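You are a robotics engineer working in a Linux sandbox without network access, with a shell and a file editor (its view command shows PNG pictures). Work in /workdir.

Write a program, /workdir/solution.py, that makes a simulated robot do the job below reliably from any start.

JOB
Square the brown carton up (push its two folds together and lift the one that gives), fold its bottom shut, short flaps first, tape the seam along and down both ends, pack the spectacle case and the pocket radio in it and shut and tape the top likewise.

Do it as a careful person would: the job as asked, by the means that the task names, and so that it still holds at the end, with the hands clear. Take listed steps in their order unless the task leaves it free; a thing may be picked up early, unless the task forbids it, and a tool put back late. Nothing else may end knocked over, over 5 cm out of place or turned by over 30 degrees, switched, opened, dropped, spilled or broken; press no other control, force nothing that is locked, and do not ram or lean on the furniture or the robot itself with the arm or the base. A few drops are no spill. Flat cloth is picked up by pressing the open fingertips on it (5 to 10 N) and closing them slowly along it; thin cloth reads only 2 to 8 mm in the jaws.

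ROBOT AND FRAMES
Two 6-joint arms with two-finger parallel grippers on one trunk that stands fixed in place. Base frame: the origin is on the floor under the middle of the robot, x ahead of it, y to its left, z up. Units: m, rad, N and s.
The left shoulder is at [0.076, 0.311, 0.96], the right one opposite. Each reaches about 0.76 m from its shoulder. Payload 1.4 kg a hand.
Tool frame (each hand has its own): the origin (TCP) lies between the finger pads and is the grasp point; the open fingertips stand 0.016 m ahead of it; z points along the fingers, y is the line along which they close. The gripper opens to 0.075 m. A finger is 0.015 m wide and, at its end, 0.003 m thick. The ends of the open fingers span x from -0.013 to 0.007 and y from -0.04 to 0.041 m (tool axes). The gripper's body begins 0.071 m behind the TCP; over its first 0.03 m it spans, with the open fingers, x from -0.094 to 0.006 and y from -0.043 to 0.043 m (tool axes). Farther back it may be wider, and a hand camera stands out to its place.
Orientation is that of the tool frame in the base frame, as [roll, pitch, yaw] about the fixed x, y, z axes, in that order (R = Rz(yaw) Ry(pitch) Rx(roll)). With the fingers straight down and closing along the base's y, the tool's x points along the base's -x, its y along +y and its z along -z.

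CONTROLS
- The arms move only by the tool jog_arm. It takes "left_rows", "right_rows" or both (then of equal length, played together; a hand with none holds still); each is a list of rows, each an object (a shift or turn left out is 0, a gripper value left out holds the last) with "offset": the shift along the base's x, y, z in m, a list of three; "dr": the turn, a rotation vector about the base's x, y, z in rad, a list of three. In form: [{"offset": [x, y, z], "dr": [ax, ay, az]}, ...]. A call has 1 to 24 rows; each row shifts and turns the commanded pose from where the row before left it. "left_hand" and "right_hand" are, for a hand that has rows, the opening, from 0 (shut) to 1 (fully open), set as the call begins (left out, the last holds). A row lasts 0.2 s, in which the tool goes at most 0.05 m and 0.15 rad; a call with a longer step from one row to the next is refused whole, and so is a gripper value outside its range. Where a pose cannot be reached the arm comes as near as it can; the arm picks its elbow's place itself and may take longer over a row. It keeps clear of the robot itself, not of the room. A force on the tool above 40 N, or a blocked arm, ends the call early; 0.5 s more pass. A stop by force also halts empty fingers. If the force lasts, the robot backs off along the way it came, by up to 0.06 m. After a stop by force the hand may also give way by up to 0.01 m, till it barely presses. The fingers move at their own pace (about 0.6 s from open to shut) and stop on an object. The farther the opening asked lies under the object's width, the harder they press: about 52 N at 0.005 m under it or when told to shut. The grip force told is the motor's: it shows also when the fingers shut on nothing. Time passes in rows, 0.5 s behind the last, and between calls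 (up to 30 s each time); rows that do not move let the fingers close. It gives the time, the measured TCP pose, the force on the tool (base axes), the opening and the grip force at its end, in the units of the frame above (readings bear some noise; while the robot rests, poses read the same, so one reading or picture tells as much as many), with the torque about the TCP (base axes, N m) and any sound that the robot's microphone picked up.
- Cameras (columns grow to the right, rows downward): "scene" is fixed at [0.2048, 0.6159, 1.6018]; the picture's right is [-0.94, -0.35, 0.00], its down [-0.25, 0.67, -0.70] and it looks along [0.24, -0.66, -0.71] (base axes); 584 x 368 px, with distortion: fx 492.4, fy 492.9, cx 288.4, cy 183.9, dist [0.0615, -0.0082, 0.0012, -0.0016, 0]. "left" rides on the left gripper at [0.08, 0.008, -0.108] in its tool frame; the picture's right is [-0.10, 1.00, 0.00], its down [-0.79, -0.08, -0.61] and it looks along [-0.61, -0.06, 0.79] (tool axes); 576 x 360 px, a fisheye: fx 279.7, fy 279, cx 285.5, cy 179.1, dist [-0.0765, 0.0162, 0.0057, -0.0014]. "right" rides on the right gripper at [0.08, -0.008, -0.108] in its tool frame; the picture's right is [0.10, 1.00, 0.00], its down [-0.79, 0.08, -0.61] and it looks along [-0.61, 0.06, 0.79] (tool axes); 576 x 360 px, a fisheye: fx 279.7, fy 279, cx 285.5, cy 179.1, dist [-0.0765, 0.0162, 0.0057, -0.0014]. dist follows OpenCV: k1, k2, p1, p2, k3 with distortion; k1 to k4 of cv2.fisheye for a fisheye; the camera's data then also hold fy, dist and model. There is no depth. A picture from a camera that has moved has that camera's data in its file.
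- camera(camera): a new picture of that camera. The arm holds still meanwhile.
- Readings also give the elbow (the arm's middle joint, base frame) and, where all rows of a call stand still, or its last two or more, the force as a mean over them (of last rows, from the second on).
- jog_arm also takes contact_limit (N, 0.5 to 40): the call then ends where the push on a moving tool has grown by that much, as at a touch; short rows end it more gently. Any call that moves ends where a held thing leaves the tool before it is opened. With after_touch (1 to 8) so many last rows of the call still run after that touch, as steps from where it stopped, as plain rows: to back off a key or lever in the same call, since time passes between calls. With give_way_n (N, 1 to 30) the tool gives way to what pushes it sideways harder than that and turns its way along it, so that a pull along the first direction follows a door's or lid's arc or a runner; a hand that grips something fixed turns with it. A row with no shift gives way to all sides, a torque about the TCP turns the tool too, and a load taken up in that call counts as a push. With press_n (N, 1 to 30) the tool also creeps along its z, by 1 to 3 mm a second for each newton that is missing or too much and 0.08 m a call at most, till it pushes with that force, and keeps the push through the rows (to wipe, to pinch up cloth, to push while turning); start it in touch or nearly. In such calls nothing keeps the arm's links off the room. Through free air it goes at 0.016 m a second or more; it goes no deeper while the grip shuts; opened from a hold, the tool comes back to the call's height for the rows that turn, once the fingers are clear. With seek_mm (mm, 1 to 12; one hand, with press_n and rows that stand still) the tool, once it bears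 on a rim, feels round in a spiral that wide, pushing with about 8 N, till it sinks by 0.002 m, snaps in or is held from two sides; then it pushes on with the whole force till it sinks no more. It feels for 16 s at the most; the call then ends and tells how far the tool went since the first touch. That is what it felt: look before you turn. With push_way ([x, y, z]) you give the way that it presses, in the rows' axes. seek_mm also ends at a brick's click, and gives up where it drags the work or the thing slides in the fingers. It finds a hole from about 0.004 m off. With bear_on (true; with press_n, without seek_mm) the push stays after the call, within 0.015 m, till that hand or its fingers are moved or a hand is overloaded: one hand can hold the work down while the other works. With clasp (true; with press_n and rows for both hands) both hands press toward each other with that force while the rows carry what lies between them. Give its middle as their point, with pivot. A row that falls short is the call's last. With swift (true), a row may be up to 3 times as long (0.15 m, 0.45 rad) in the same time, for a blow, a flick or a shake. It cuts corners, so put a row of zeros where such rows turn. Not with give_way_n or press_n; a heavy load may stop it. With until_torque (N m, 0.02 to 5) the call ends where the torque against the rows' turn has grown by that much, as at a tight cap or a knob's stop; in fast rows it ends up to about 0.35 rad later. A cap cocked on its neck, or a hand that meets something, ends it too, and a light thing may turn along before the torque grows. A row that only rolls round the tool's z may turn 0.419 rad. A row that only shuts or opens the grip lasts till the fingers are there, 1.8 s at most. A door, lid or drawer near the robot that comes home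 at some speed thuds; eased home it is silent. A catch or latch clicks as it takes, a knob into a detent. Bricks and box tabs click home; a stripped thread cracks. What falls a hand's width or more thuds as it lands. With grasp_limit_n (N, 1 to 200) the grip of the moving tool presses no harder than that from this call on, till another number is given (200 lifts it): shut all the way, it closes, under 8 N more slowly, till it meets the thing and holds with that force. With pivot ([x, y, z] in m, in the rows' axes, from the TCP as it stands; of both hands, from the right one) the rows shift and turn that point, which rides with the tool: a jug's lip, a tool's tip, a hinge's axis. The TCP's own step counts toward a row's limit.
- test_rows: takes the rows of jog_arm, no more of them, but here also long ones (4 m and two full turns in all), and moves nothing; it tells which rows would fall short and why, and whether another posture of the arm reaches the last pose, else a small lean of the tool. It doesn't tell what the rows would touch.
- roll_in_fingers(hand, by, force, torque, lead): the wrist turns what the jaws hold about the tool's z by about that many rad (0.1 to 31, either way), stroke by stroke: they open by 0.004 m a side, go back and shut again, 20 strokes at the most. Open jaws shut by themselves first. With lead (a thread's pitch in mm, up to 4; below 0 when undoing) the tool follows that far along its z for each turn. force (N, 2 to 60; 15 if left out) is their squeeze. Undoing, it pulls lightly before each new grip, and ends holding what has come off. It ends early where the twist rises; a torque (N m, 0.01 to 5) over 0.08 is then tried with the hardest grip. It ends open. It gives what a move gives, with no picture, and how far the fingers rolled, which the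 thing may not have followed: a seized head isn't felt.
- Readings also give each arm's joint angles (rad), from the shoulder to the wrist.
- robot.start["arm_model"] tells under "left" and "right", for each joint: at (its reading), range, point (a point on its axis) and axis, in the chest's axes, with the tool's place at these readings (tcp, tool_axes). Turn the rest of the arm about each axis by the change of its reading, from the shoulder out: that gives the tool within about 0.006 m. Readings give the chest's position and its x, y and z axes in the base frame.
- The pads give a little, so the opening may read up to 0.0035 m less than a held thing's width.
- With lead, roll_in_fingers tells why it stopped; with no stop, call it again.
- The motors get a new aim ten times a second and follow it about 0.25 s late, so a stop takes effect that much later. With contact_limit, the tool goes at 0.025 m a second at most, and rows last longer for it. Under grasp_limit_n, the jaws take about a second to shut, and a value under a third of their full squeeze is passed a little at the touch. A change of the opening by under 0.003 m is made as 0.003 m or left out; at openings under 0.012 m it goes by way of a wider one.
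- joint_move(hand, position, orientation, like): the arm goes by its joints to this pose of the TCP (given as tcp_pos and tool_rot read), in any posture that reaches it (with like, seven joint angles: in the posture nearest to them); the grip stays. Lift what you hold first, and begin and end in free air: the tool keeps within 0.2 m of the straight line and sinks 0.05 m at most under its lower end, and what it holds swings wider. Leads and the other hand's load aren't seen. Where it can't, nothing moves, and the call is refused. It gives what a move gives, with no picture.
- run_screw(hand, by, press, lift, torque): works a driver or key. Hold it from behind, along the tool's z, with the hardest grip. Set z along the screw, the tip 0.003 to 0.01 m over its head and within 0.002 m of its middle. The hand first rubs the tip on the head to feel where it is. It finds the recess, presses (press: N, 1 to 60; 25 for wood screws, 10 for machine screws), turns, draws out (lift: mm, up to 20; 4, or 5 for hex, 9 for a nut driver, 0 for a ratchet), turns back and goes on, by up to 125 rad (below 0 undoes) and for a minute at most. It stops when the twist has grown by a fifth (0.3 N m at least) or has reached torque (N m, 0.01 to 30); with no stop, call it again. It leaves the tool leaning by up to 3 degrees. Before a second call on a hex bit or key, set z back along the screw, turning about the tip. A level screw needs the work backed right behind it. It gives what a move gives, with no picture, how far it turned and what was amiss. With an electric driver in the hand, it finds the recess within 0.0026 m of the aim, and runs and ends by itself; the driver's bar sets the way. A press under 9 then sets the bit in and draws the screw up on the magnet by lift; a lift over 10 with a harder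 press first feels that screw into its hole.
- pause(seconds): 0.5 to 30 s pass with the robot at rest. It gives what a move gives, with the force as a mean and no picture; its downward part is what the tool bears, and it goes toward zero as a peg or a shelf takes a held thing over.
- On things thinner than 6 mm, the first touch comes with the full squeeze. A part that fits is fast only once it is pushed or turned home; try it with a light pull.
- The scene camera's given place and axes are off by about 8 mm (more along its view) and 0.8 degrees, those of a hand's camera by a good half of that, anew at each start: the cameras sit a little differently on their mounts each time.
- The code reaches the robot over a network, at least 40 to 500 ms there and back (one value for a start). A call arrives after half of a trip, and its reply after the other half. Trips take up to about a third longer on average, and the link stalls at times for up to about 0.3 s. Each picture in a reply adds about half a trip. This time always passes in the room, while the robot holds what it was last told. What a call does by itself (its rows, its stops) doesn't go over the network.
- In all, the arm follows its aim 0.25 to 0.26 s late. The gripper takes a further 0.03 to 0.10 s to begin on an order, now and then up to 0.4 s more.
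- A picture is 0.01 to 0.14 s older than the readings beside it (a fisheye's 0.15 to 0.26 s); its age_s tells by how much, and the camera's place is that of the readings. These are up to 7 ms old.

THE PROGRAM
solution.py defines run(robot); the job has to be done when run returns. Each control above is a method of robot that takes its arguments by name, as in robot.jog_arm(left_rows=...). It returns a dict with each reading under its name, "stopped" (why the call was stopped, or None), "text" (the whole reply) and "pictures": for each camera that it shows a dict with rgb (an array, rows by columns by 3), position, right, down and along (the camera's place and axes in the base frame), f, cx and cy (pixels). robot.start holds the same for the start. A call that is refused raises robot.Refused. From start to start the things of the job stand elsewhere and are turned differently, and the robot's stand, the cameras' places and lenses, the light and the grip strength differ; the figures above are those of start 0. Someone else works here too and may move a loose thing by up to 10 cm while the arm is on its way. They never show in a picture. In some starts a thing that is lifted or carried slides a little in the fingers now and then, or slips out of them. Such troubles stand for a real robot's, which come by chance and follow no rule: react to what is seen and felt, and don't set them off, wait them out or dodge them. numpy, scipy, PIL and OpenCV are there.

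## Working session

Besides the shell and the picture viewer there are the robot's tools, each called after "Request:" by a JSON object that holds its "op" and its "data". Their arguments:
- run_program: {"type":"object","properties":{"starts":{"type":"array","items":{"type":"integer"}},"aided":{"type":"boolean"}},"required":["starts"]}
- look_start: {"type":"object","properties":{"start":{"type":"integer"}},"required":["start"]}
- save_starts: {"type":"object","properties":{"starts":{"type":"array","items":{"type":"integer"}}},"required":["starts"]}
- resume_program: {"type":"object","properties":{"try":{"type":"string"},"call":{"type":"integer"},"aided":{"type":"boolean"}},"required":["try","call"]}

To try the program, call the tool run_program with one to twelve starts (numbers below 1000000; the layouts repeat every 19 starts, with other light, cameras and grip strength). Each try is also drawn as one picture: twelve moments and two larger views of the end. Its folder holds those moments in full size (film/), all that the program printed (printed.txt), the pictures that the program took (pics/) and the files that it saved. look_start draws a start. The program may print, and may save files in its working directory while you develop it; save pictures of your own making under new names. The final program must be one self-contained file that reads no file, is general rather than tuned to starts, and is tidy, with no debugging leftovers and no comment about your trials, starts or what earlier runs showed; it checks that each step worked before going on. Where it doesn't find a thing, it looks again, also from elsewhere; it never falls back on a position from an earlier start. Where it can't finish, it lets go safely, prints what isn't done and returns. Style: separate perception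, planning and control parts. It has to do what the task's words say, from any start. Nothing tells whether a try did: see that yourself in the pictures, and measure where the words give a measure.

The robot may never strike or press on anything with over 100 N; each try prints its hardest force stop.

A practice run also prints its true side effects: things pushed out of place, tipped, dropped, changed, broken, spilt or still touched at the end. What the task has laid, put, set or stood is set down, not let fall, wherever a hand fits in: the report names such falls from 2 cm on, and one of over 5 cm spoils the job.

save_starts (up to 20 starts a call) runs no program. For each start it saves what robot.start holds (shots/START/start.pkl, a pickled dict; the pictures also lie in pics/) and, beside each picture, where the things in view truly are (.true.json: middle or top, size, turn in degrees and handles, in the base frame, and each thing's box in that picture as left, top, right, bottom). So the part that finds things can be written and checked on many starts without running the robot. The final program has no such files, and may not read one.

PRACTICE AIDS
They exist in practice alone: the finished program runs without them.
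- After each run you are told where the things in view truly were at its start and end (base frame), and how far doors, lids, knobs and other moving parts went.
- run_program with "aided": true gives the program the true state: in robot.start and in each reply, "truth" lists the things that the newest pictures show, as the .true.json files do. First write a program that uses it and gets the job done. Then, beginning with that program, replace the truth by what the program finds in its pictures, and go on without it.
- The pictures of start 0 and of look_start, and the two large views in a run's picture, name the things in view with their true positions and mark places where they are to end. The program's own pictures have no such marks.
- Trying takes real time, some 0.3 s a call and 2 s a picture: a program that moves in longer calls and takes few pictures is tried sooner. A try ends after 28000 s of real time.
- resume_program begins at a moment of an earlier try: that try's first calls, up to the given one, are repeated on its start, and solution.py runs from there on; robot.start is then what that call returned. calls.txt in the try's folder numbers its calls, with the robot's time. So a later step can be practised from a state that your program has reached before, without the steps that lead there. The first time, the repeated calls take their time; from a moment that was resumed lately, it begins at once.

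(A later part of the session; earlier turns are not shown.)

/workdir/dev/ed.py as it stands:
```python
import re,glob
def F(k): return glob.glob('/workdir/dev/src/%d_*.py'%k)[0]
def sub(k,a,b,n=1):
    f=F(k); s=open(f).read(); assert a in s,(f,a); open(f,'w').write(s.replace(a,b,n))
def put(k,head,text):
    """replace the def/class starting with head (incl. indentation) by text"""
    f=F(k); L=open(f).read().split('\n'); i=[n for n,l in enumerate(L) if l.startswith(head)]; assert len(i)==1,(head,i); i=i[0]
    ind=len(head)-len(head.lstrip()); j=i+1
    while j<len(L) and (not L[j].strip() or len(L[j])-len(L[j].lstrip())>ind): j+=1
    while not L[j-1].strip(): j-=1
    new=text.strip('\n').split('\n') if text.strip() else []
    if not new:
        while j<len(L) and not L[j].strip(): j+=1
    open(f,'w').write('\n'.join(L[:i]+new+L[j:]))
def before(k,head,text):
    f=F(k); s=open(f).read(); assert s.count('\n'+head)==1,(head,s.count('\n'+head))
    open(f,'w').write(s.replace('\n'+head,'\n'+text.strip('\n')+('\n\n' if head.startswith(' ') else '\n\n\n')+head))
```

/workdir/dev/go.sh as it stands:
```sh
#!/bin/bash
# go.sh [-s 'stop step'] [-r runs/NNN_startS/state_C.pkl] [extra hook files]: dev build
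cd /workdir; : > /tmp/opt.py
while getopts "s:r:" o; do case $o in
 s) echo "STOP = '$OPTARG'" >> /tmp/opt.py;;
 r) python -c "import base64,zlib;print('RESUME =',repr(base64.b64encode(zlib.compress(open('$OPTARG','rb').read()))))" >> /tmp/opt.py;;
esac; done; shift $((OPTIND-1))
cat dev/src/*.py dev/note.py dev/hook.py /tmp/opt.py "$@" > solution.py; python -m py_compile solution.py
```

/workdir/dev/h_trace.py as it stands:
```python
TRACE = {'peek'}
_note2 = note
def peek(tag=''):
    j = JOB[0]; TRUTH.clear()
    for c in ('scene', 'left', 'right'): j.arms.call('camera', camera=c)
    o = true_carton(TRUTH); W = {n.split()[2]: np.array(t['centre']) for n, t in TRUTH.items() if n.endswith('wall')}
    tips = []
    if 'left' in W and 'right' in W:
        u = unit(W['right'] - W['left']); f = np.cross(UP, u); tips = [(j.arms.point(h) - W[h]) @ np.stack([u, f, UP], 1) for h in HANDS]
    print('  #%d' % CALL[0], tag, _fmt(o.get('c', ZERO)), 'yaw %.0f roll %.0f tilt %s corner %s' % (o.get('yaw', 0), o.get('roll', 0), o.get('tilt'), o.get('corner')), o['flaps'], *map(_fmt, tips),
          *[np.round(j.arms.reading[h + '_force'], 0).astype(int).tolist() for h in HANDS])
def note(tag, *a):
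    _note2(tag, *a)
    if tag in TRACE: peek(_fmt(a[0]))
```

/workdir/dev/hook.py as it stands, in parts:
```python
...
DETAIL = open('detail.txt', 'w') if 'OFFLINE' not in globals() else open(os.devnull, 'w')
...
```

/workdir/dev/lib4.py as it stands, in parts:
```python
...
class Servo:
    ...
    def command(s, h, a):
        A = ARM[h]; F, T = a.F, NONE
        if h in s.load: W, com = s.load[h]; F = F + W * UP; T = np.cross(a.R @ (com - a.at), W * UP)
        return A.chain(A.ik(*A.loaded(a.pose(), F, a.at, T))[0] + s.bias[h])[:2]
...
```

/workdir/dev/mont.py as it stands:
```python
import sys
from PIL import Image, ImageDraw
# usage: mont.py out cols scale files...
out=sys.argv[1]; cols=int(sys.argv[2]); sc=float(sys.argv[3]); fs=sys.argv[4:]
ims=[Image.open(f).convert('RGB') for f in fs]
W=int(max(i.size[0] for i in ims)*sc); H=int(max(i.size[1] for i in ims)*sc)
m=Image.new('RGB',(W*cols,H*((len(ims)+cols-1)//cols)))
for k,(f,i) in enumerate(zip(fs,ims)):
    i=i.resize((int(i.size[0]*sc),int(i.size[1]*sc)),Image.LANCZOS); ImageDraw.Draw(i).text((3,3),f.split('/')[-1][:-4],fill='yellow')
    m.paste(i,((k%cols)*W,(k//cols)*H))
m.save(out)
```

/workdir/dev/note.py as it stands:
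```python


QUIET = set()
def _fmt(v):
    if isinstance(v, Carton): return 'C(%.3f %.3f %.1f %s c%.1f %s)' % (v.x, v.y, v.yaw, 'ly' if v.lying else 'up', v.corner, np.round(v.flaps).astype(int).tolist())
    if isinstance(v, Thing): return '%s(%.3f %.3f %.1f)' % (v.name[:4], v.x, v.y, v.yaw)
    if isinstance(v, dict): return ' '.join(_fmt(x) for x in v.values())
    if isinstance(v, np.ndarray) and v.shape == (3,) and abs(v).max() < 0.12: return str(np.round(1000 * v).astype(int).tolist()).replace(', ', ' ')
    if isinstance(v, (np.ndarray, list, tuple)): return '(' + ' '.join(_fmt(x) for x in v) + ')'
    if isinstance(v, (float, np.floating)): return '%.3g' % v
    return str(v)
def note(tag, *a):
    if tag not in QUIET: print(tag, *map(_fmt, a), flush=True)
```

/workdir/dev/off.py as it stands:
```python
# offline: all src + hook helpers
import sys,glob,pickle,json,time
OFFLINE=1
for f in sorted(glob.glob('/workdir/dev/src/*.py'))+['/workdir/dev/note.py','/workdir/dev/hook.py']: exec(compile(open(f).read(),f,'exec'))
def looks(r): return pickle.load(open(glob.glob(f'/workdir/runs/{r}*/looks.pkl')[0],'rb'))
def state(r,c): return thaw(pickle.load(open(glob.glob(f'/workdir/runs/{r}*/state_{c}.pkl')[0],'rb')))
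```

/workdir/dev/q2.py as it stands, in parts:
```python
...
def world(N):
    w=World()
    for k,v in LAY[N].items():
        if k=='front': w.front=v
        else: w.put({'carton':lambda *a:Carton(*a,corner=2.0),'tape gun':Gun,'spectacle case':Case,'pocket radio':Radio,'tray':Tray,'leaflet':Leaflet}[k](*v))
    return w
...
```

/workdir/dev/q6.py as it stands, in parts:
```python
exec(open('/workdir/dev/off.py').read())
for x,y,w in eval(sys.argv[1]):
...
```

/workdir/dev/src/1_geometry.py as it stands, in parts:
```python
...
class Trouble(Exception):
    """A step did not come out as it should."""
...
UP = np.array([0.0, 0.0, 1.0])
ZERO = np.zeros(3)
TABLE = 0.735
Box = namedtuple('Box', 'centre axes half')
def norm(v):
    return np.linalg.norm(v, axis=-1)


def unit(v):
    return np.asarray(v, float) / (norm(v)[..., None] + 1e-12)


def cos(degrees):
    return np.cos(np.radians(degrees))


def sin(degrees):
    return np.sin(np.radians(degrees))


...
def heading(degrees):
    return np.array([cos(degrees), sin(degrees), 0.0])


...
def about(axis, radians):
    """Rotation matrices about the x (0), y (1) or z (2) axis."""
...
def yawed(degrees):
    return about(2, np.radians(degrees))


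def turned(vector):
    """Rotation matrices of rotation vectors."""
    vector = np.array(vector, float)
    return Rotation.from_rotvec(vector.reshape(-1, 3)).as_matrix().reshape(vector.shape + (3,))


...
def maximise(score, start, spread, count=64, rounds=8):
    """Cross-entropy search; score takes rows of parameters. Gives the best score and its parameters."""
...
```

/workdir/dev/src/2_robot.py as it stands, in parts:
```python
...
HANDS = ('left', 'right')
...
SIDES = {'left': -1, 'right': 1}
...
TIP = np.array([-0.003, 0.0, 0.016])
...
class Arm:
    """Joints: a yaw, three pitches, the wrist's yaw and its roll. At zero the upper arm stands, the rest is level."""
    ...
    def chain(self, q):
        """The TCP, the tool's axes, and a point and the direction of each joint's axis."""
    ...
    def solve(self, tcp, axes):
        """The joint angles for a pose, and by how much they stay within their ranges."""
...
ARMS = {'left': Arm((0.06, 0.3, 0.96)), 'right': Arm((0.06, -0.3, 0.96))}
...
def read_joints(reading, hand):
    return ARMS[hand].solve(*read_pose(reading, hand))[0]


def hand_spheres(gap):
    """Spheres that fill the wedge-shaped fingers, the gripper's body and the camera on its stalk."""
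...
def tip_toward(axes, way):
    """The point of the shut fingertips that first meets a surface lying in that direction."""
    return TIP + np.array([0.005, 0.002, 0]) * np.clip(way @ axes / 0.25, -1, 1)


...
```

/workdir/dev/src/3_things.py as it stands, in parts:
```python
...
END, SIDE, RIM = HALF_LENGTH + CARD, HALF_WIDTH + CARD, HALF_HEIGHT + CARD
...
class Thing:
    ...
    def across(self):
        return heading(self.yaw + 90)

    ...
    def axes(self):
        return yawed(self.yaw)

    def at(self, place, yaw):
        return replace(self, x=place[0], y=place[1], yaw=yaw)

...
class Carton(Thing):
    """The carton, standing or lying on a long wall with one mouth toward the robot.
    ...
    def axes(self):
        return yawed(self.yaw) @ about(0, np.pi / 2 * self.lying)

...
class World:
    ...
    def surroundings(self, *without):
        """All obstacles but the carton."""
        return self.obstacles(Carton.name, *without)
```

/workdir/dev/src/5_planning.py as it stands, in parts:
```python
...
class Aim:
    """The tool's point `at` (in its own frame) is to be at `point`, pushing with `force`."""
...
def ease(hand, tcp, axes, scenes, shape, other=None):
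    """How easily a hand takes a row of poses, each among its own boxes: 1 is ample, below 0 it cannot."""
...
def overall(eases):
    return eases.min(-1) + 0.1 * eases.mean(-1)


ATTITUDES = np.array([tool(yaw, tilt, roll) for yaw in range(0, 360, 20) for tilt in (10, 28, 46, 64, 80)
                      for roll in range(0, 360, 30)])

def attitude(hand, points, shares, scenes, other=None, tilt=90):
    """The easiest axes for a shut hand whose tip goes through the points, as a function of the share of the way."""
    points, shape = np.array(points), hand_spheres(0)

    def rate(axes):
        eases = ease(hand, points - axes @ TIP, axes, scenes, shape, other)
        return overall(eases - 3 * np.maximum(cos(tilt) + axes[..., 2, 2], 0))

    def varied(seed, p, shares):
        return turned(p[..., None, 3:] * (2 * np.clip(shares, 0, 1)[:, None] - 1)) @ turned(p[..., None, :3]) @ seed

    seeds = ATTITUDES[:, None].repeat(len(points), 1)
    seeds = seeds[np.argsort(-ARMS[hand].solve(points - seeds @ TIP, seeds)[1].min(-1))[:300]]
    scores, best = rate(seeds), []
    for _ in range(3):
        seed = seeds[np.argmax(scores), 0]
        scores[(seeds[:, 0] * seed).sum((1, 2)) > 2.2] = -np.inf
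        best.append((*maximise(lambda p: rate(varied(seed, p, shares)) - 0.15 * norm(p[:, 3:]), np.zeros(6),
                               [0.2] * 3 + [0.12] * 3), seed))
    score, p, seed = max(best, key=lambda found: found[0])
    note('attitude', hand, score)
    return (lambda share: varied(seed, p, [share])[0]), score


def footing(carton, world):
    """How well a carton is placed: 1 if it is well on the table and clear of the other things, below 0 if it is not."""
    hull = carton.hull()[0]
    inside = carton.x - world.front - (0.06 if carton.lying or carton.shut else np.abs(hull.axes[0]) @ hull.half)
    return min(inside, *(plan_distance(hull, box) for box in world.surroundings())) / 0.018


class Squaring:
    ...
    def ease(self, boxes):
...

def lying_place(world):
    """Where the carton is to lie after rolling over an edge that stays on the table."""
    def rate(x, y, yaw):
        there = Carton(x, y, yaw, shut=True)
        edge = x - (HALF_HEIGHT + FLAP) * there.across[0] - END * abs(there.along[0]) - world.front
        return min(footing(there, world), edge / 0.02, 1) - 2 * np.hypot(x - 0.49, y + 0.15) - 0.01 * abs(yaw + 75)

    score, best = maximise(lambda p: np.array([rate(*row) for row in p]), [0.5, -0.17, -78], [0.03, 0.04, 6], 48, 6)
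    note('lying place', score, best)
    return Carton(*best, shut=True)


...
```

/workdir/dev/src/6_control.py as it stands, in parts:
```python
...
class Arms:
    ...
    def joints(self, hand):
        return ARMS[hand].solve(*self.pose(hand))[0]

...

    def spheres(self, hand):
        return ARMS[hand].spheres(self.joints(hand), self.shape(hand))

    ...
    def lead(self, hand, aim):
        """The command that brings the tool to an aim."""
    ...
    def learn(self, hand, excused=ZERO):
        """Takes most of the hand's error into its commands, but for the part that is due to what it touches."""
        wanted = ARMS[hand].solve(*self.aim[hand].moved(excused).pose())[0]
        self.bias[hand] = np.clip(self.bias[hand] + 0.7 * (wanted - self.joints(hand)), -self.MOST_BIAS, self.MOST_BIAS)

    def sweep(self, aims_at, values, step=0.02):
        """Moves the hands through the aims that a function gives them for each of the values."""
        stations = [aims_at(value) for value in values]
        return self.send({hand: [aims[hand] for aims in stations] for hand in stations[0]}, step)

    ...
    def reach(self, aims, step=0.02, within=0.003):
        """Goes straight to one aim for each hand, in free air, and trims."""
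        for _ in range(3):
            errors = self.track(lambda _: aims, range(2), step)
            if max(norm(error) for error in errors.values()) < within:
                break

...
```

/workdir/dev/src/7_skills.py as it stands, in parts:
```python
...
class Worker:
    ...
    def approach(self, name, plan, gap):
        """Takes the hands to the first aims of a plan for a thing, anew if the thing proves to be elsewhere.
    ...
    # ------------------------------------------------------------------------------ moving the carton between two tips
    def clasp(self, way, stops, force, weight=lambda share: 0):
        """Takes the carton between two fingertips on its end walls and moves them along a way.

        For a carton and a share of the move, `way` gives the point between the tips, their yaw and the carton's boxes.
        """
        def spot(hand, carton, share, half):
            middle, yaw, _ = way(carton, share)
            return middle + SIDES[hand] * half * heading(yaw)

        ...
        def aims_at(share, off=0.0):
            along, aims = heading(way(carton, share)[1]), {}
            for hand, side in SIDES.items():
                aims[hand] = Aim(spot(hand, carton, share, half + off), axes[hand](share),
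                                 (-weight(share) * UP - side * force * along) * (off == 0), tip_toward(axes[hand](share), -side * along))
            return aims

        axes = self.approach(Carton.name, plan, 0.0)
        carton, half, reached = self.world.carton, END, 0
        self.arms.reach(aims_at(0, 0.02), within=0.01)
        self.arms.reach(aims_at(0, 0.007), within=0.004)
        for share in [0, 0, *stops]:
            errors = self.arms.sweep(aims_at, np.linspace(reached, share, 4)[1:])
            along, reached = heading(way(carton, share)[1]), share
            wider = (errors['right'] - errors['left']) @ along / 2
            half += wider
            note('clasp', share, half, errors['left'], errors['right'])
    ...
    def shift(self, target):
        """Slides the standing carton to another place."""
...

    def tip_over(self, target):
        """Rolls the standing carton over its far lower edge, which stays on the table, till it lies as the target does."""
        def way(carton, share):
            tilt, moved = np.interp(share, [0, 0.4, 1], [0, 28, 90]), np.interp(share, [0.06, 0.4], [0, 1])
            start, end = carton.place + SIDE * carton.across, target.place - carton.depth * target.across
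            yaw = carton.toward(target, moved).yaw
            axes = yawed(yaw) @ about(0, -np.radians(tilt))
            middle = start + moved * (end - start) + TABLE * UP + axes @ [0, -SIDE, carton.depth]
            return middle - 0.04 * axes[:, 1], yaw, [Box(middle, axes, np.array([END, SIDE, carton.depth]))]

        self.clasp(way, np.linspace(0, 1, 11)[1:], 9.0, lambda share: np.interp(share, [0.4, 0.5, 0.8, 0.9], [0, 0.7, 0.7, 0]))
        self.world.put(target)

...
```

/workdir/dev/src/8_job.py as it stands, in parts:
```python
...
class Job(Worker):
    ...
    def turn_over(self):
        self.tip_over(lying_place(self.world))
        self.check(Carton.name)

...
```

View /tmp/m.png

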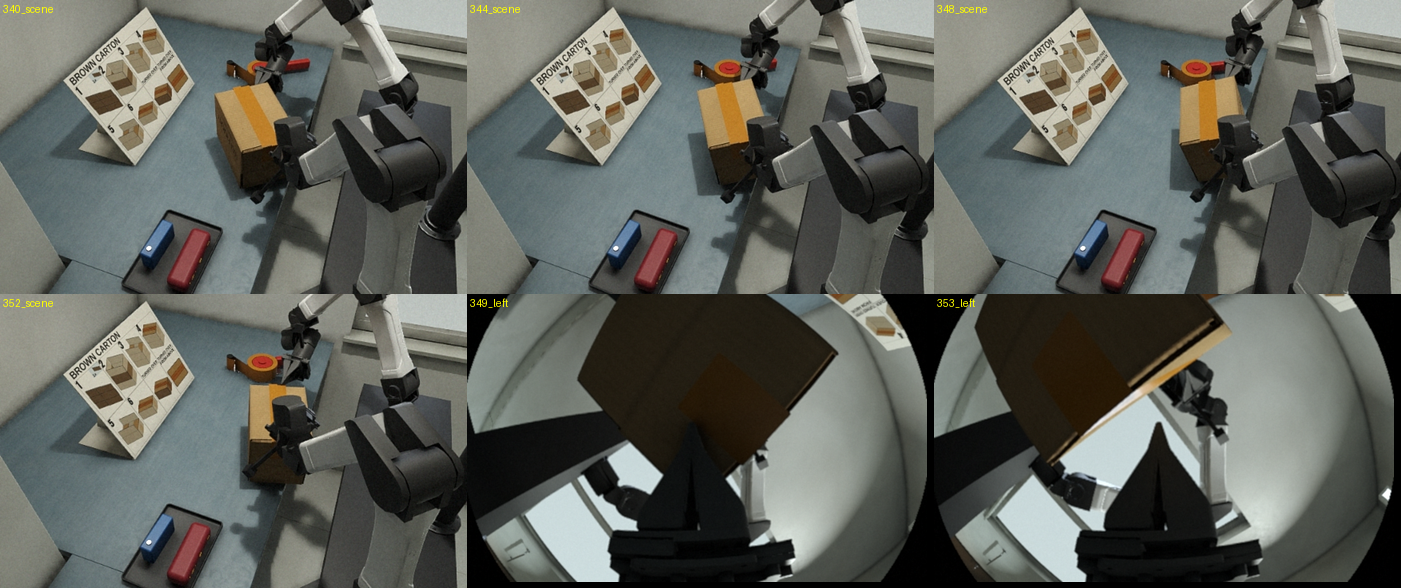

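```bash
cd /workdir
cat dev/q2.py | head -30; cat > dev/q7.py <<'EOF'
exec(open('/workdir/dev/off.py').read())
S=state('059_start0',275); W=S['job']['world']
def att(hand, points, shares, scenes, turn):
    points, shape = np.array(points), hand_spheres(0)
    def rate(axes): return overall(ease(hand, points - axes @ TIP, axes, scenes, shape, None) - 3 * np.maximum(axes[..., 2, 2], 0))
    w=unit(turn)
    def varied(seed, p, shares):
        t=p[..., None, 3:]; t=t-(t@w)[...,None]*w+turn/2
        return turned(t * (2 * np.clip(shares, 0, 1)[:, None] - 1)) @ turned(p[..., None, :3]) @ seed
    seeds = np.array([turned(turn*(s-.5))@ATTITUDES for s in shares]).swapaxes(0,1)
    order=np.argsort(-ARMS[hand].solve(points - seeds @ TIP, seeds)[1].min(-1))[:300]
    scores, best, seeds = rate(seeds[order]), [], ATTITUDES[order]
    for _ in range(3):
        seed = seeds[np.argmax(scores)]
        scores[(seeds * seed).sum((1, 2)) > 2.2] = -np.inf
        best.append((*maximise(lambda p: rate(varied(seed, p, shares)) - 0.15 * norm(p[:, 3:]), np.zeros(6), [0.2] * 3 + [0.12] * 3), seed))
    s,p,seed=max(best,key=lambda f:f[0]); A=varied(seed,p,np.array([0,.5,1]))
    return s,A
for x,y,yaw in ((.45,-.15,-40),(.45,-.15,-60),(.45,-.15,-78),(.42,-.1,-78),(.48,-.2,-78)):
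  c=Carton(x,y,yaw,lying=False,shut=False,flaps=(90,)*4)
  for spin in (0.01,45,60,90):
    out=[]
    for hand in HANDS:
        shares=np.array((0,0,.3,.6,1,1)); offs=(.035,.005,.005,.005,.005,.035); P=[];Sc=[]
        for s,o in zip(shares,offs):
            ax=yawed(yaw)@about(0,-np.radians(90*s)); z=TABLE+SIDE*sin(90*s)+.122*cos(90*s)+.015*sin(180*s)
            m=c.place+z*UP+.03*s*c.across; P.append(m-.03*ax[:,1]+SIDES[hand]*(END+o)*c.along)
            Sc.append([Box(m-.0365*ax[:,2],ax,np.array([END,SIDE,.0855]))]+W.surroundings())
        s,A=att(hand,P,shares,Sc,-np.radians(spin)*c.along)
        out.append('%s %.2f z.n %s'%(hand[0],s,np.round(np.degrees(np.arccos(-SIDES[hand]*A[:,:,2]@c.along))).astype(int)))
    print(x,y,yaw,spin,*out)
EOF
python dev/q7.py
```

```text
import sys,glob,pickle
for f in sorted(glob.glob('/workdir/dev/src/*.py'))+['/workdir/dev/note.py']: exec(compile(open(f).read(),f,'exec'))
LAY=pickle.load(open('/workdir/dev/layouts.pkl','rb'))
def world(N):
    w=World()
    for k,v in LAY[N].items():
        if k=='front': w.front=v
        else: w.put({'carton':lambda *a:Carton(*a,corner=2.0),'tape gun':Gun,'spectacle case':Case,'pocket radio':Radio,'tray':Tray,'leaflet':Leaflet}[k](*v))
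    return w
if __name__=='__main__':
  for N in (0,1,3,7):
    w=world(N); print('==',N); c=taping_place(Carton(0,0,0,lying=False,shut=True),w)
    for yaw in (-80,-65,-50):
        for n in (Case.name,Radio.name): packing_grasp(w.things[n],c.at(c.place,yaw),w)
0.45 -0.15 -40 0.01 l 1.32 z.n [47 47 47] r 0.77 z.n [66 66 66]
0.45 -0.15 -40 45 l 1.32 z.n [47 47 47] r 0.52 z.n [65 67 66]
0.45 -0.15 -40 60 l 1.32 z.n [47 47 47] r 0.39 z.n [70 74 72]
0.45 -0.15 -40 90 l 1.32 z.n [54 54 54] r -0.35 z.n [68 81 84]
0.45 -0.15 -60 0.01 l 1.32 z.n [47 47 47] r 1.32 z.n [56 56 56]
0.45 -0.15 -60 45 l 1.32 z.n [44 44 44] r 1.27 z.n [54 57 57]
0.45 -0.15 -60 60 l 1.32 z.n [57 57 57] r 0.92 z.n [55 63 65]
0.45 -0.15 -60 90 l 1.32 z.n [47 47 47] r 0.27 z.n [63 71 70]
0.45 -0.15 -78 0.01 l 1.32 z.n [47 47 47] r 1.32 z.n [58 58 58]
0.45 -0.15 -78 45 l 1.32 z.n [47 47 47] r 1.32 z.n [58 58 58]
0.45 -0.15 -78 60 l 1.32 z.n [47 47 47] r 1.29 z.n [57 58 55]
0.45 -0.15 -78 90 l 1.32 z.n [47 47 47] r 0.86 z.n [57 63 56]
0.42 -0.1 -78 0.01 l 1.32 z.n [44 44 44] r 1.32 z.n [58 58 58]
0.42 -0.1 -78 45 l 1.32 z.n [44 44 44] r 1.32 z.n [58 58 58]
0.42 -0.1 -78 60 l 1.32 z.n [44 44 44] r 1.32 z.n [58 58 58]
0.42 -0.1 -78 90 l 1.31 z.n [52 51 47] r 1.24 z.n [48 53 47]
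0.48 -0.2 -78 0.01 l 1.32 z.n [47 47 47] r 1.32 z.n [58 58 58]
0.48 -0.2 -78 45 l 1.32 z.n [55 55 55] r 1.29 z.n [52 56 57]
0.48 -0.2 -78 60 l 1.32 z.n [55 55 55] r 1.18 z.n [55 59 56]
0.48 -0.2 -78 90 l 1.32 z.n [29 29 29] r 0.66 z.n [62 66 56]
```

```bash
cd /workdir/dev; cat > /tmp/e.py <<'EOF'
from ed import *
put(5,'def attitude','''
def attitude(hand, points, shares, scenes, other=None, tilt=90, spin=ZERO):
    """The easiest axes for a shut hand whose tip goes through the points, as a function of the share of the way.

    On the way the hand turns by about the rotation vector `spin`. Also gives how easy it is.
    """
    points, shape = np.array(points), hand_spheres(0)

    def rate(axes):
        eases = ease(hand, points - axes @ TIP, axes, scenes, shape, other)
        return overall(eases - 3 * np.maximum(cos(tilt) + axes[..., 2, 2], 0))

    def varied(seed, p, shares):
        turn = (p[..., None, 3:] + spin / 2) * (2 * np.clip(shares, 0, 1)[:, None] - 1)
        return turned(turn) @ turned(p[..., None, :3]) @ seed

    tried = varied(ATTITUDES[:, None], np.zeros(6), shares)
    reached = np.argsort(-ARMS[hand].solve(points - tried @ TIP, tried)[1].min(-1))[:300]
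    seeds, scores, best = ATTITUDES[reached], rate(tried[reached]), []
    for _ in range(3):
        seed = seeds[np.argmax(scores)]
        scores[(seeds * seed).sum((1, 2)) > 2.2] = -np.inf
        best.append((*maximise(lambda p: rate(varied(seed, p, shares)) - (0.15 + 0.7 * norm(spin)) * norm(p[:, 3:]),
                               np.zeros(6), [0.2] * 3 + [0.12] * 3), seed))
    score, p, seed = max(best, key=lambda found: found[0])
    note('attitude', hand, score, np.degrees(2 * p[3:] + spin))
    return (lambda share: varied(seed, p, [share])[0]), score
''')
put(7,'    def clasp','''
    def clasp(self, way, stops, force, spin=ZERO):
        """Takes the carton between two fingertips on its end walls and moves them along a way.

        For a carton and a share of the move, `way` gives the point between the tips, their yaw and the carton's boxes.
        """
        def spot(hand, carton, share, half):
            middle, yaw, _ = way(carton, share)
            return middle + SIDES[hand] * half * heading(yaw)

        def plan(carton):
            shares, offs = (0, 0, 0.25, 0.5, 0.75, 1, 1), (0.035, 0.005, 0.005, 0.005, 0.005, 0.005, 0.035)
            scenes = [way(carton, share)[2] + self.world.surroundings() for share in shares]
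            points = {hand: [spot(hand, carton, share, END + off) for share, off in zip(shares, offs)] for hand in HANDS}
            axes = {hand: attitude(hand, points[hand], shares, scenes, spin=spin)[0] for hand in HANDS}
            return {hand: Aim(points[hand][0], axes[hand](0)) for hand in HANDS}, axes

        def aims_at(share, off=0.0):
            along = heading(way(carton, share)[1])
            return {hand: Aim(spot(hand, carton, share, half + off), axes[hand](share), -side * push * along * (off == 0),
                              tip_toward(axes[hand](share), -side * along)) for hand, side in SIDES.items()}

        axes = self.approach(Carton.name, plan, 0.0)
        carton, half, reached, push = self.world.carton, END, 0, force
        self.arms.reach(aims_at(0, 0.02), within=0.01)
        self.arms.reach(aims_at(0, 0.007), within=0.004)
        for share in [0, 0, *stops]:
            errors = self.arms.sweep(aims_at, np.linspace(reached, share, 4)[1:])
            along, reached = heading(way(carton, share)[1]), share
            wider = (errors['right'] - errors['left']) @ along / 2
            half += wider
            note('clasp', share, half, errors['left'], errors['right'])
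            if abs(half - END) > 0.012:
                raise Trouble('the carton is not between the fingertips')
            for hand, side in SIDES.items():
                self.arms.learn(hand, side * wider * along)
            push = force - np.mean([self.arms.biased_push(hand) @ (-side * along) for hand, side in SIDES.items()])
        self.arms.sweep(lambda off: aims_at(1, off), [1e-4, 0.015, 0.035])
''')
put(7,'    def tip_over','''
    def tip_over(self):
        """Turns the standing carton away from the robot till it lies on a long wall, its lower edge just off the table."""
        def way(carton, share):
            tilt = 90 * share
            axes = carton.axes @ about(0, -np.radians(tilt))
            rise = SIDE * sin(tilt) + carton.depth * cos(tilt) + 0.008 * sin(2 * tilt)
            middle = carton.place + 0.04 * share * carton.across + (TABLE + rise) * UP
            return middle - 0.025 * axes[:, 1], carton.yaw, [Box(middle, axes, np.array([END, SIDE, carton.depth]))]

        self.clasp(way, [0.06, *np.linspace(0, 1, 9)[1:], 1], 12.0, -np.pi / 2 * self.world.carton.along)
        carton = self.world.carton
        self.world.put(Carton(*(carton.place + 0.04 * carton.across)[:2], carton.yaw, shut=True))
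''')
put(5,'def lying_place','''
def tipping_place(carton, world):
    """Where the standing carton is best tipped away from the robot."""
    def rate(x, y, yaw):
        there = carton.at((x, y), yaw)
        lying = Carton(*(there.place + 0.04 * there.across)[:2], yaw, shut=True)
        edge = x - carton.depth * there.across[0] - END * abs(there.along[0]) - world.front
        placing = min(footing(there, world), footing(lying, world), edge / 0.02 + 2.5, 1)
        return placing - 2 * np.hypot(x - 0.43, y + 0.12) - 0.015 * abs(yaw + 78)

    score, best = maximise(lambda p: np.array([rate(*row) for row in p]), [0.45, -0.15, -78], [0.03, 0.04, 6], 48, 6)
    note('tipping place', score, best)
    return carton.at(best, best[2])
''')
sub(8,"        self.tip_over(lying_place(self.world))\n","        self.shift(tipping_place(self.world.carton, self.world))\n        self.tip_over()\n")
before(6,'    def sweep','''
    def biased_push(self, hand):
        """The force that the learnt part of the hand's command makes, if the tool is held fast."""
        return ARMS[hand].push(self.joints(hand), self.bias[hand])
''')
before(2,'    def spheres','''
    def push(self, q, lead):
        """The force that the tool makes where the joints' aims lie ahead of q."""
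        tcp, _, points, ways = self.chain(q)
        return np.linalg.solve(np.hstack([np.cross(ways, tcp - points), ways]), lead * self.STIFFNESS)[:3]
''')
EOF
python /tmp/e.py 2>&1 || PYTHONPATH=. python /tmp/e.py
cat > h_x1.py <<'EOF'
_n3 = note
def note(tag, *a):
    _n3(tag, *a)
    if tag == 'clasp':
        j = JOB[0]; A = j.arms; fr = sys._getframe(1).f_locals; o = []
        for h, s in SIDES.items():
            q = read_joints(A.reading, h); t = (ARMS[h].solve(*A.command[h])[0] - q) * Arm.STIFFNESS
            u = ARMS[h].lead(q, TIP, -s * fr['along']) * Arm.STIFFNESS
            o += [np.round(t, 2).tolist(), np.round(u, 2).tolist()]
        print('tq', a[0], '%.1f' % fr['push'], *o, file=DETAIL)
        if norm(fr['spin']) > 0: peek('%.2f' % a[0])
EOF
cd ..; dev/go.sh -s 'standing it on' -r runs/059_start0/state_275.pkl dev/h_trace.py dev/h_x1.py
```

```text
Traceback (most recent call last):
  File "/tmp/e.py", line 1, in <module>
    from ed import *
ModuleNotFoundError: No module named 'ed'
```

Request:
{"op": "resume_program", "data": {"try": "059_start0", "call": 275, "aided": true}}

```text
start 0: the program ran to its end; ended at 400 s after 11 calls; force stops 0; side effects: none; picture: runs/063_start0/film.png
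truly, at the start (base frame, m): brown carton middle [0.52, -0.091, 0.737], turned -121.0 degrees; spectacle case middle [0.456, 0.22, 0.757], turned 0.0 degrees; brown carton inside top [0.486, -0.071, 0.813], turned -121.0 degrees; pocket radio middle [0.538, 0.217, 0.77], turned 86.0 degrees; brown carton right wall middle [0.425, -0.25, 0.739], turned to 2.0 degrees (shut 90.0, open 0.0); brown carton right bottom flap middle [0.357, -0.209, 0.739], turned to -0.0 degrees (shut 90.0, open 0.0); red tape gun middle [0.497, -0.593, 0.764], turned -3.0 degrees; brown carton back wall middle [0.443, -0.22, 0.746], turned to 178.0 degrees (shut 90.0, open 0.0); brown carton back bottom flap middle [0.371, -0.177, 0.746], turned to 0.0 degrees (shut 90.0, open 0.0); brown carton back top flap middle [0.515, -0.263, 0.746], turned to 0.0 degrees (shut 90.0, open 0.0); lost property tray middle [0.496, 0.218, 0.742], turned -2.0 degrees
truly, at the end (base frame, m): brown carton middle [0.426, -0.21, 0.856], turned -33.0 degrees; spectacle case middle [0.456, 0.22, 0.757], turned 0.0 degrees; brown carton inside top [0.468, -0.146, 0.896], turned -33.0 degrees; pocket radio middle [0.538, 0.217, 0.77], turned 86.0 degrees; brown carton right wall middle [0.563, -0.208, 0.856], turned to 88.2 degrees (shut 90.0, open 0.0); brown carton left top flap middle [0.377, -0.086, 0.777], turned to 1.3 degrees (shut 90.0, open 0.0); brown carton left wall middle [0.376, -0.085, 0.856], turned to 88.2 degrees (shut 90.0, open 0.0); brown carton right top flap middle [0.563, -0.208, 0.777], turned to -0.0 degrees (shut 90.0, open 0.0); brown carton left bottom flap middle [0.408, -0.107, 0.898], turned to 89.9 degrees (shut 90.0, open 0.0); brown carton front bottom flap middle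 [0.447, -0.178, 0.902], turned to 90.2 degrees (shut 90.0, open 0.0); brown carton back bottom flap middle [0.493, -0.116, 0.902], turned to 90.2 degrees (shut 90.0, open 0.0); brown carton front top flap middle [0.426, -0.209, 0.773], turned to 1.0 degrees (shut 90.0, open 0.0); brown carton back wall middle [0.514, -0.084, 0.856], turned to 91.8 degrees (shut 90.0, open 0.0); brown carton back top flap middle [0.514, -0.084, 0.773], turned to 0.2 degrees (shut 90.0, open 0.0); carton leaflet middle [0.827, -0.213, 0.868], turned -90.0 degrees; red tape gun middle [0.486, -0.56, 0.764], turned 33.0 degrees
truly, parts that move: brown carton right wall turns from 90 (shut) to 0 (open) degrees: 2 at the start, 2 to 88.2 on the way, 88.2 at the end; brown carton right bottom flap turns from 90 (shut) to 0 (open) degrees: -0 at the start, -0 to -0 on the way, -0 at the end; brown carton back wall turns from 90 (shut) to 0 (open) degrees: 178 at the start, 91.8 to 178 on the way, 91.8 at the end; brown carton back bottom flap turns from 90 (shut) to 0 (open) degrees: 0 at the start, 0 to 90.2 on the way, 90.2 at the end; brown carton back top flap turns from 90 (shut) to 0 (open) degrees: 0 at the start, 0 to 0.2 on the way, 0.2 at the end; brown carton left bottom flap turns from 90 (shut) to 0 (open) degrees: 89.9 at the start, 89.9 to 89.9 on the way, 89.9 at the end; brown carton front bottom flap turns from 90 (shut) to 0 (open) degrees: 90.3 at the start, 90.2 to 90.3 on the way, 90.2 at the end; brown carton left wall turns from 90 (shut) to 0 (open) degrees: 88.2 at the start, 88.2 to 88.2 on the way, 88.2 at the end
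#275 turning the carton over
tipping place 0.998 (0.429 -0.12 -78)
  #282 look ok 0.91/4.6 C(0.462 -0.150 -33.4 up c88.5 [90, 90, 93, 84]) ERR -7 -4 z0.856 y-0.3 t90 c=88 b:90/-/90/90 t:1/-0/1/0
#286 FAIL Trouble('the carton is not between the fingertips') ['turn_over:1986', 'shift:1766', 'clasp:1753']
end #286 t=400 cpu=2
```

```bash
cd /workdir; cat runs/063_start0/detail.txt; cat runs/063_start0/calls.txt | tail -8 | cut -c1-300; python dev/mont.py /tmp/m.png 3 0.8 $(ls runs/063_start0/pics/*.png | tail -3) $(ls runs/063_start0/film/* | tail -3)
```

```text
STEP turning the carton over
#275 t=380 turning the carton over
attitude left 1.32 [0 0 0]
attitude right 0.43 (-25.8 8.95 -11.6)
clasp 0 0.112 [2 2 3] [-1 1 0]
tq 0 5.0 [0.45, 0.74, -3.26, -0.48, 0.38, 0.12] [0.15, -0.11, -0.34, -0.13, 0.08, 0.03] [2.03, 0.11, 1.47, 0.45, 0.29, 0.45] [0.36, 0.1, 0.23, 0.13, 0.07, 0.03]
clasp 0 0.15 [-39 11 -39] [28 -24 2]
tq 0 -8.6 [-0.21, 0.85, -0.39, 0.03, -0.03, -0.02] [0.17, -0.15, -0.38, -0.16, 0.09, 0.03] [-0.04, -0.2, -0.97, 0.07, -0.05, 0.0] [0.35, 0.1, 0.23, 0.14, 0.1, 0.04]
279 394.1 s pause
280 394.2 s camera
281 394.3 s camera
282 394.5 s camera
283 395.9 s jog_arm
284 396.9 s jog_arm
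285 398.3 s jog_arm
286 400.3 s jog_arm
```

View /tmp/m.png

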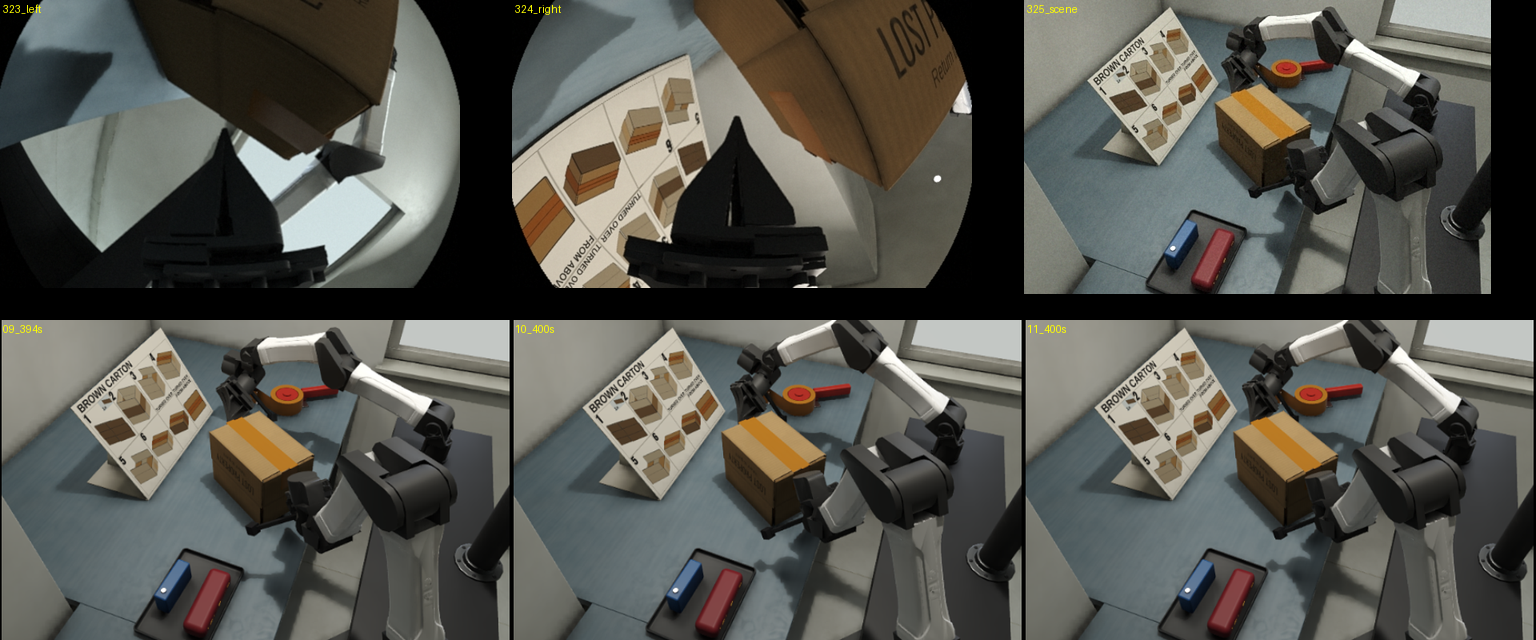

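```bash
cd /workdir/dev; cat > /tmp/e.py <<'EOF'
from ed import *
put(6,'    def biased_push',''); put(2,'    def push','')
sub(7,"            push = force - np.mean([self.arms.biased_push(hand) @ (-side * along) for hand, side in SIDES.items()])\n","")
sub(7,"carton, half, reached, push = self.world.carton, END, 0, force","carton, half, reached = self.world.carton, END, 0")
sub(7,"-side * push * along","-side * force * along")
EOF
PYTHONPATH=. python /tmp/e.py; sed -i "s/'%.1f' % fr\['push'\], //" h_x1.py
cd ..; dev/go.sh -s 'standing it on' -r runs/059_start0/state_275.pkl dev/h_trace.py dev/h_x1.py
```

```text
(no output)
```

Request:
{"op": "resume_program", "data": {"try": "059_start0", "call": 275, "aided": true}}

```text
start 0: the program ran to its end; ended at 442 s after 78 calls; force stops 0; side effects: none; picture: runs/064_start0/film.png
truly, at the start (base frame, m): brown carton middle [0.52, -0.091, 0.737], turned -121.0 degrees; spectacle case middle [0.456, 0.22, 0.757], turned 0.0 degrees; brown carton inside top [0.486, -0.071, 0.813], turned -121.0 degrees; pocket radio middle [0.538, 0.217, 0.77], turned 86.0 degrees; brown carton right wall middle [0.425, -0.25, 0.739], turned to 2.0 degrees (shut 90.0, open 0.0); brown carton right bottom flap middle [0.357, -0.209, 0.739], turned to -0.0 degrees (shut 90.0, open 0.0); red tape gun middle [0.497, -0.593, 0.764], turned -3.0 degrees; brown carton back wall middle [0.443, -0.22, 0.746], turned to 178.0 degrees (shut 90.0, open 0.0); brown carton back bottom flap middle [0.371, -0.177, 0.746], turned to 0.0 degrees (shut 90.0, open 0.0); brown carton back top flap middle [0.515, -0.263, 0.746], turned to 0.0 degrees (shut 90.0, open 0.0); lost property tray middle [0.496, 0.218,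 0.742], turned -2.0 degrees
truly, at the end (base frame, m): brown carton middle [0.469, -0.113, 0.89], turned -76.0 degrees; spectacle case middle [0.456, 0.22, 0.757], turned 0.0 degrees; pocket radio middle [0.538, 0.217, 0.77], turned 86.0 degrees; brown carton right wall middle [0.496, -0.224, 0.814], turned to 88.2 degrees (shut 90.0, open 0.0); brown carton left wall middle [0.443, -0.007, 0.813], turned to 88.2 degrees (shut 90.0, open 0.0); brown carton left bottom flap middle [0.493, -0.034, 0.815], turned to 89.9 degrees (shut 90.0, open 0.0); brown carton right top flap middle [0.418, -0.243, 0.814], turned to 0.2 degrees (shut 90.0, open 0.0); brown carton left top flap middle [0.366, -0.026, 0.813], turned to 0.9 degrees (shut 90.0, open 0.0); brown carton front bottom flap middle [0.513, -0.102, 0.852], turned to 90.2 degrees (shut 90.0, open 0.0); brown carton back bottom flap middle [0.514, -0.107, 0.775], turned to 90.2 degrees (shut 90.0, open 0.0); brown carton front top flap middle [0.388, -0.133, 0.89], turned to 0.1 degrees (shut 90.0, open 0.0); brown carton back wall middle [0.47, -0.117, 0.737], turned to 91.8 degrees (shut 90.0, open 0.0); brown carton back top flap middle [0.389, -0.137, 0.738], turned to 1.3 degrees (shut 90.0, open 0.0); lost property tray middle [0.496, 0.218, 0.742], turned -2.0 degrees; red tape gun middle [0.486, -0.56, 0.764], turned 33.0 degrees; carton leaflet middle [0.827, -0.213, 0.868], turned -90.0 degrees
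truly, parts that move: brown carton right wall turns from 90 (shut) to 0 (open) degrees: 2 at the start, 2 to 88.2 on the way, 88.2 at the end; brown carton right bottom flap turns from 90 (shut) to 0 (open) degrees: -0 at the start, -0 to 91.1 on the way, 90.9 at the end; brown carton back wall turns from 90 (shut) to 0 (open) degrees: 178 at the start, 91.8 to 178 on the way, 91.8 at the end; brown carton back bottom flap turns from 90 (shut) to 0 (open) degrees: 0 at the start, 0 to 90.2 on the way, 90.2 at the end; brown carton back top flap turns from 90 (shut) to 0 (open) degrees: 0 at the start, 0 to 5 on the way, 1.3 at the end; brown carton left bottom flap turns from 90 (shut) to 0 (open) degrees: 89.9 at the start, 89.9 to 89.9 on the way, 89.9 at the end; brown carton front bottom flap turns from 90 (shut) to 0 (open) degrees: 90.3 at the start, 90.2 to 90.3 on the way, 90.2 at the end; brown carton left wall turns from 90 (shut) to 0 (open) degrees: 88.2 at the start, 88.2 to 88.2 on the way, 88.2 at the end
#275 turning the carton over
tipping place 0.998 (0.429 -0.12 -78)
  #282 look ok 0.92/4.6 C(0.462 -0.150 -33.4 up c88.5 [90, 90, 93, 85]) ERR -7 -4 z0.856 y-0.3 t90 c=88 b:90/-/90/90 t:1/-0/1/0
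  #298 look ok 0.86/4.3 C(0.422 -0.125 -76.5 up c88.4 [90, 84, 90, 86]) ERR -8 -5 z0.856 y-0.7 t90 c=88 b:90/-/90/90 t:1/-0/1/0
  #304 0.00 (0.433 -0.123 0.859) yaw -76 roll 1 tilt 90 corner 88.2 b:90/-/90/90 t:1/-0/0/0 [-1 -33 8] [1 -38 2] [-4, 10, 0] [3, -12, 0]
  #308 0.00 (0.439 -0.126 0.856) yaw -75 roll 0 tilt 90 corner 88.2 b:90/-/90/90 t:1/-0/0/0 [0 -33 8] [0 -38 3] [-3, 13, 2] [2, -13, -1]
  #312 0.06 (0.438 -0.123 0.859) yaw -75 roll 2 tilt 90 corner 88.2 b:90/-/90/90 t:1/-0/0/0 [0 -33 8] [0 -37 3] [-5, 11, 1] [4, -12, -1]
  #316 0.12 (0.434 -0.117 0.865) yaw -75 roll 5 tilt 90 corner 88.2 b:90/-/90/90 t:1/-0/0/0 [0 -32 7] [2 -37 3] [-5, 11, 0] [1, -10, -1]
  #320 0.25 (0.441 -0.119 0.878) yaw -73 roll 3 tilt 107 corner 88.2 b:90/-/90/90 t:1/-0/0/0 [-1 -30 14] [1 -36 12] [-4, 11, -1] [2, -11, -2]
  #324 0.38 (0.449 -0.12 0.889) yaw -74 roll -1 tilt 117 corner 88.2 b:90/-/90/90 t:1/-0/0/0 [-2 -27 16] [1 -34 16] [-6, 13, -2] [1, -12, -1]
  #328 0.50 (0.454 -0.119 0.882) yaw -74 roll 1 tilt 129 corner 88.2 b:-/-/90/90 t:1/-0/0/0 [-2 -24 20] [0 -31 21] [-2, 12, 1] [2, -13, 0]
  #332 0.62 (0.46 -0.118 0.873) yaw -74 roll -0 tilt 139 corner 88.2 b:-/-/90/90 t:1/-0/0/0 [-1 -21 21] [0 -28 24] [-4, 11, -1] [0, -9, 0]
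  #336 0.75 (0.47 -0.115 0.865) yaw -73 roll 0 tilt 144 corner 88.2 b:90/-/90/90 t:1/-0/0/5 [-2 -19 20] [0 -26 24] [-6, 12, 0] [3, -12, 1]
  #340 0.88 (0.458 -0.117 0.828) yaw -74 roll -2 tilt 173 corner 88.2 b:90/91/90/- t:1/0/0/2 [-2 -7 24] [0 -11 30] [-10, 12, -1] [0, -11, 0]
  #344 1.00 (0.47 -0.115 0.815) yaw -77 roll -1 tilt 179 corner 88.2 b:-/91/90/- t:1/0/0/1 [-1 -5 24] [0 -8 30] [-5, 11, 0] [-1, -11, 0]
  #348 1.00 (0.469 -0.115 0.813) yaw -77 roll 0 tilt 180 corner 88.2 b:-/91/90/- t:1/0/0/1 [-1 -5 24] [0 -7 28] [-4, 12, 0] [1, -11, 3]
  #353 look ok 0.89/4.3 C(0.461 -0.119 -77.1 ly c90.0 [0, 0, 0, 0]) ERR -9 -3 z0.813 y-0.8 t180 c=88 b:90/-/90/90 t:1/0/0/1
#353 standing it on its bottom
end #353 t=441 cpu=4
```

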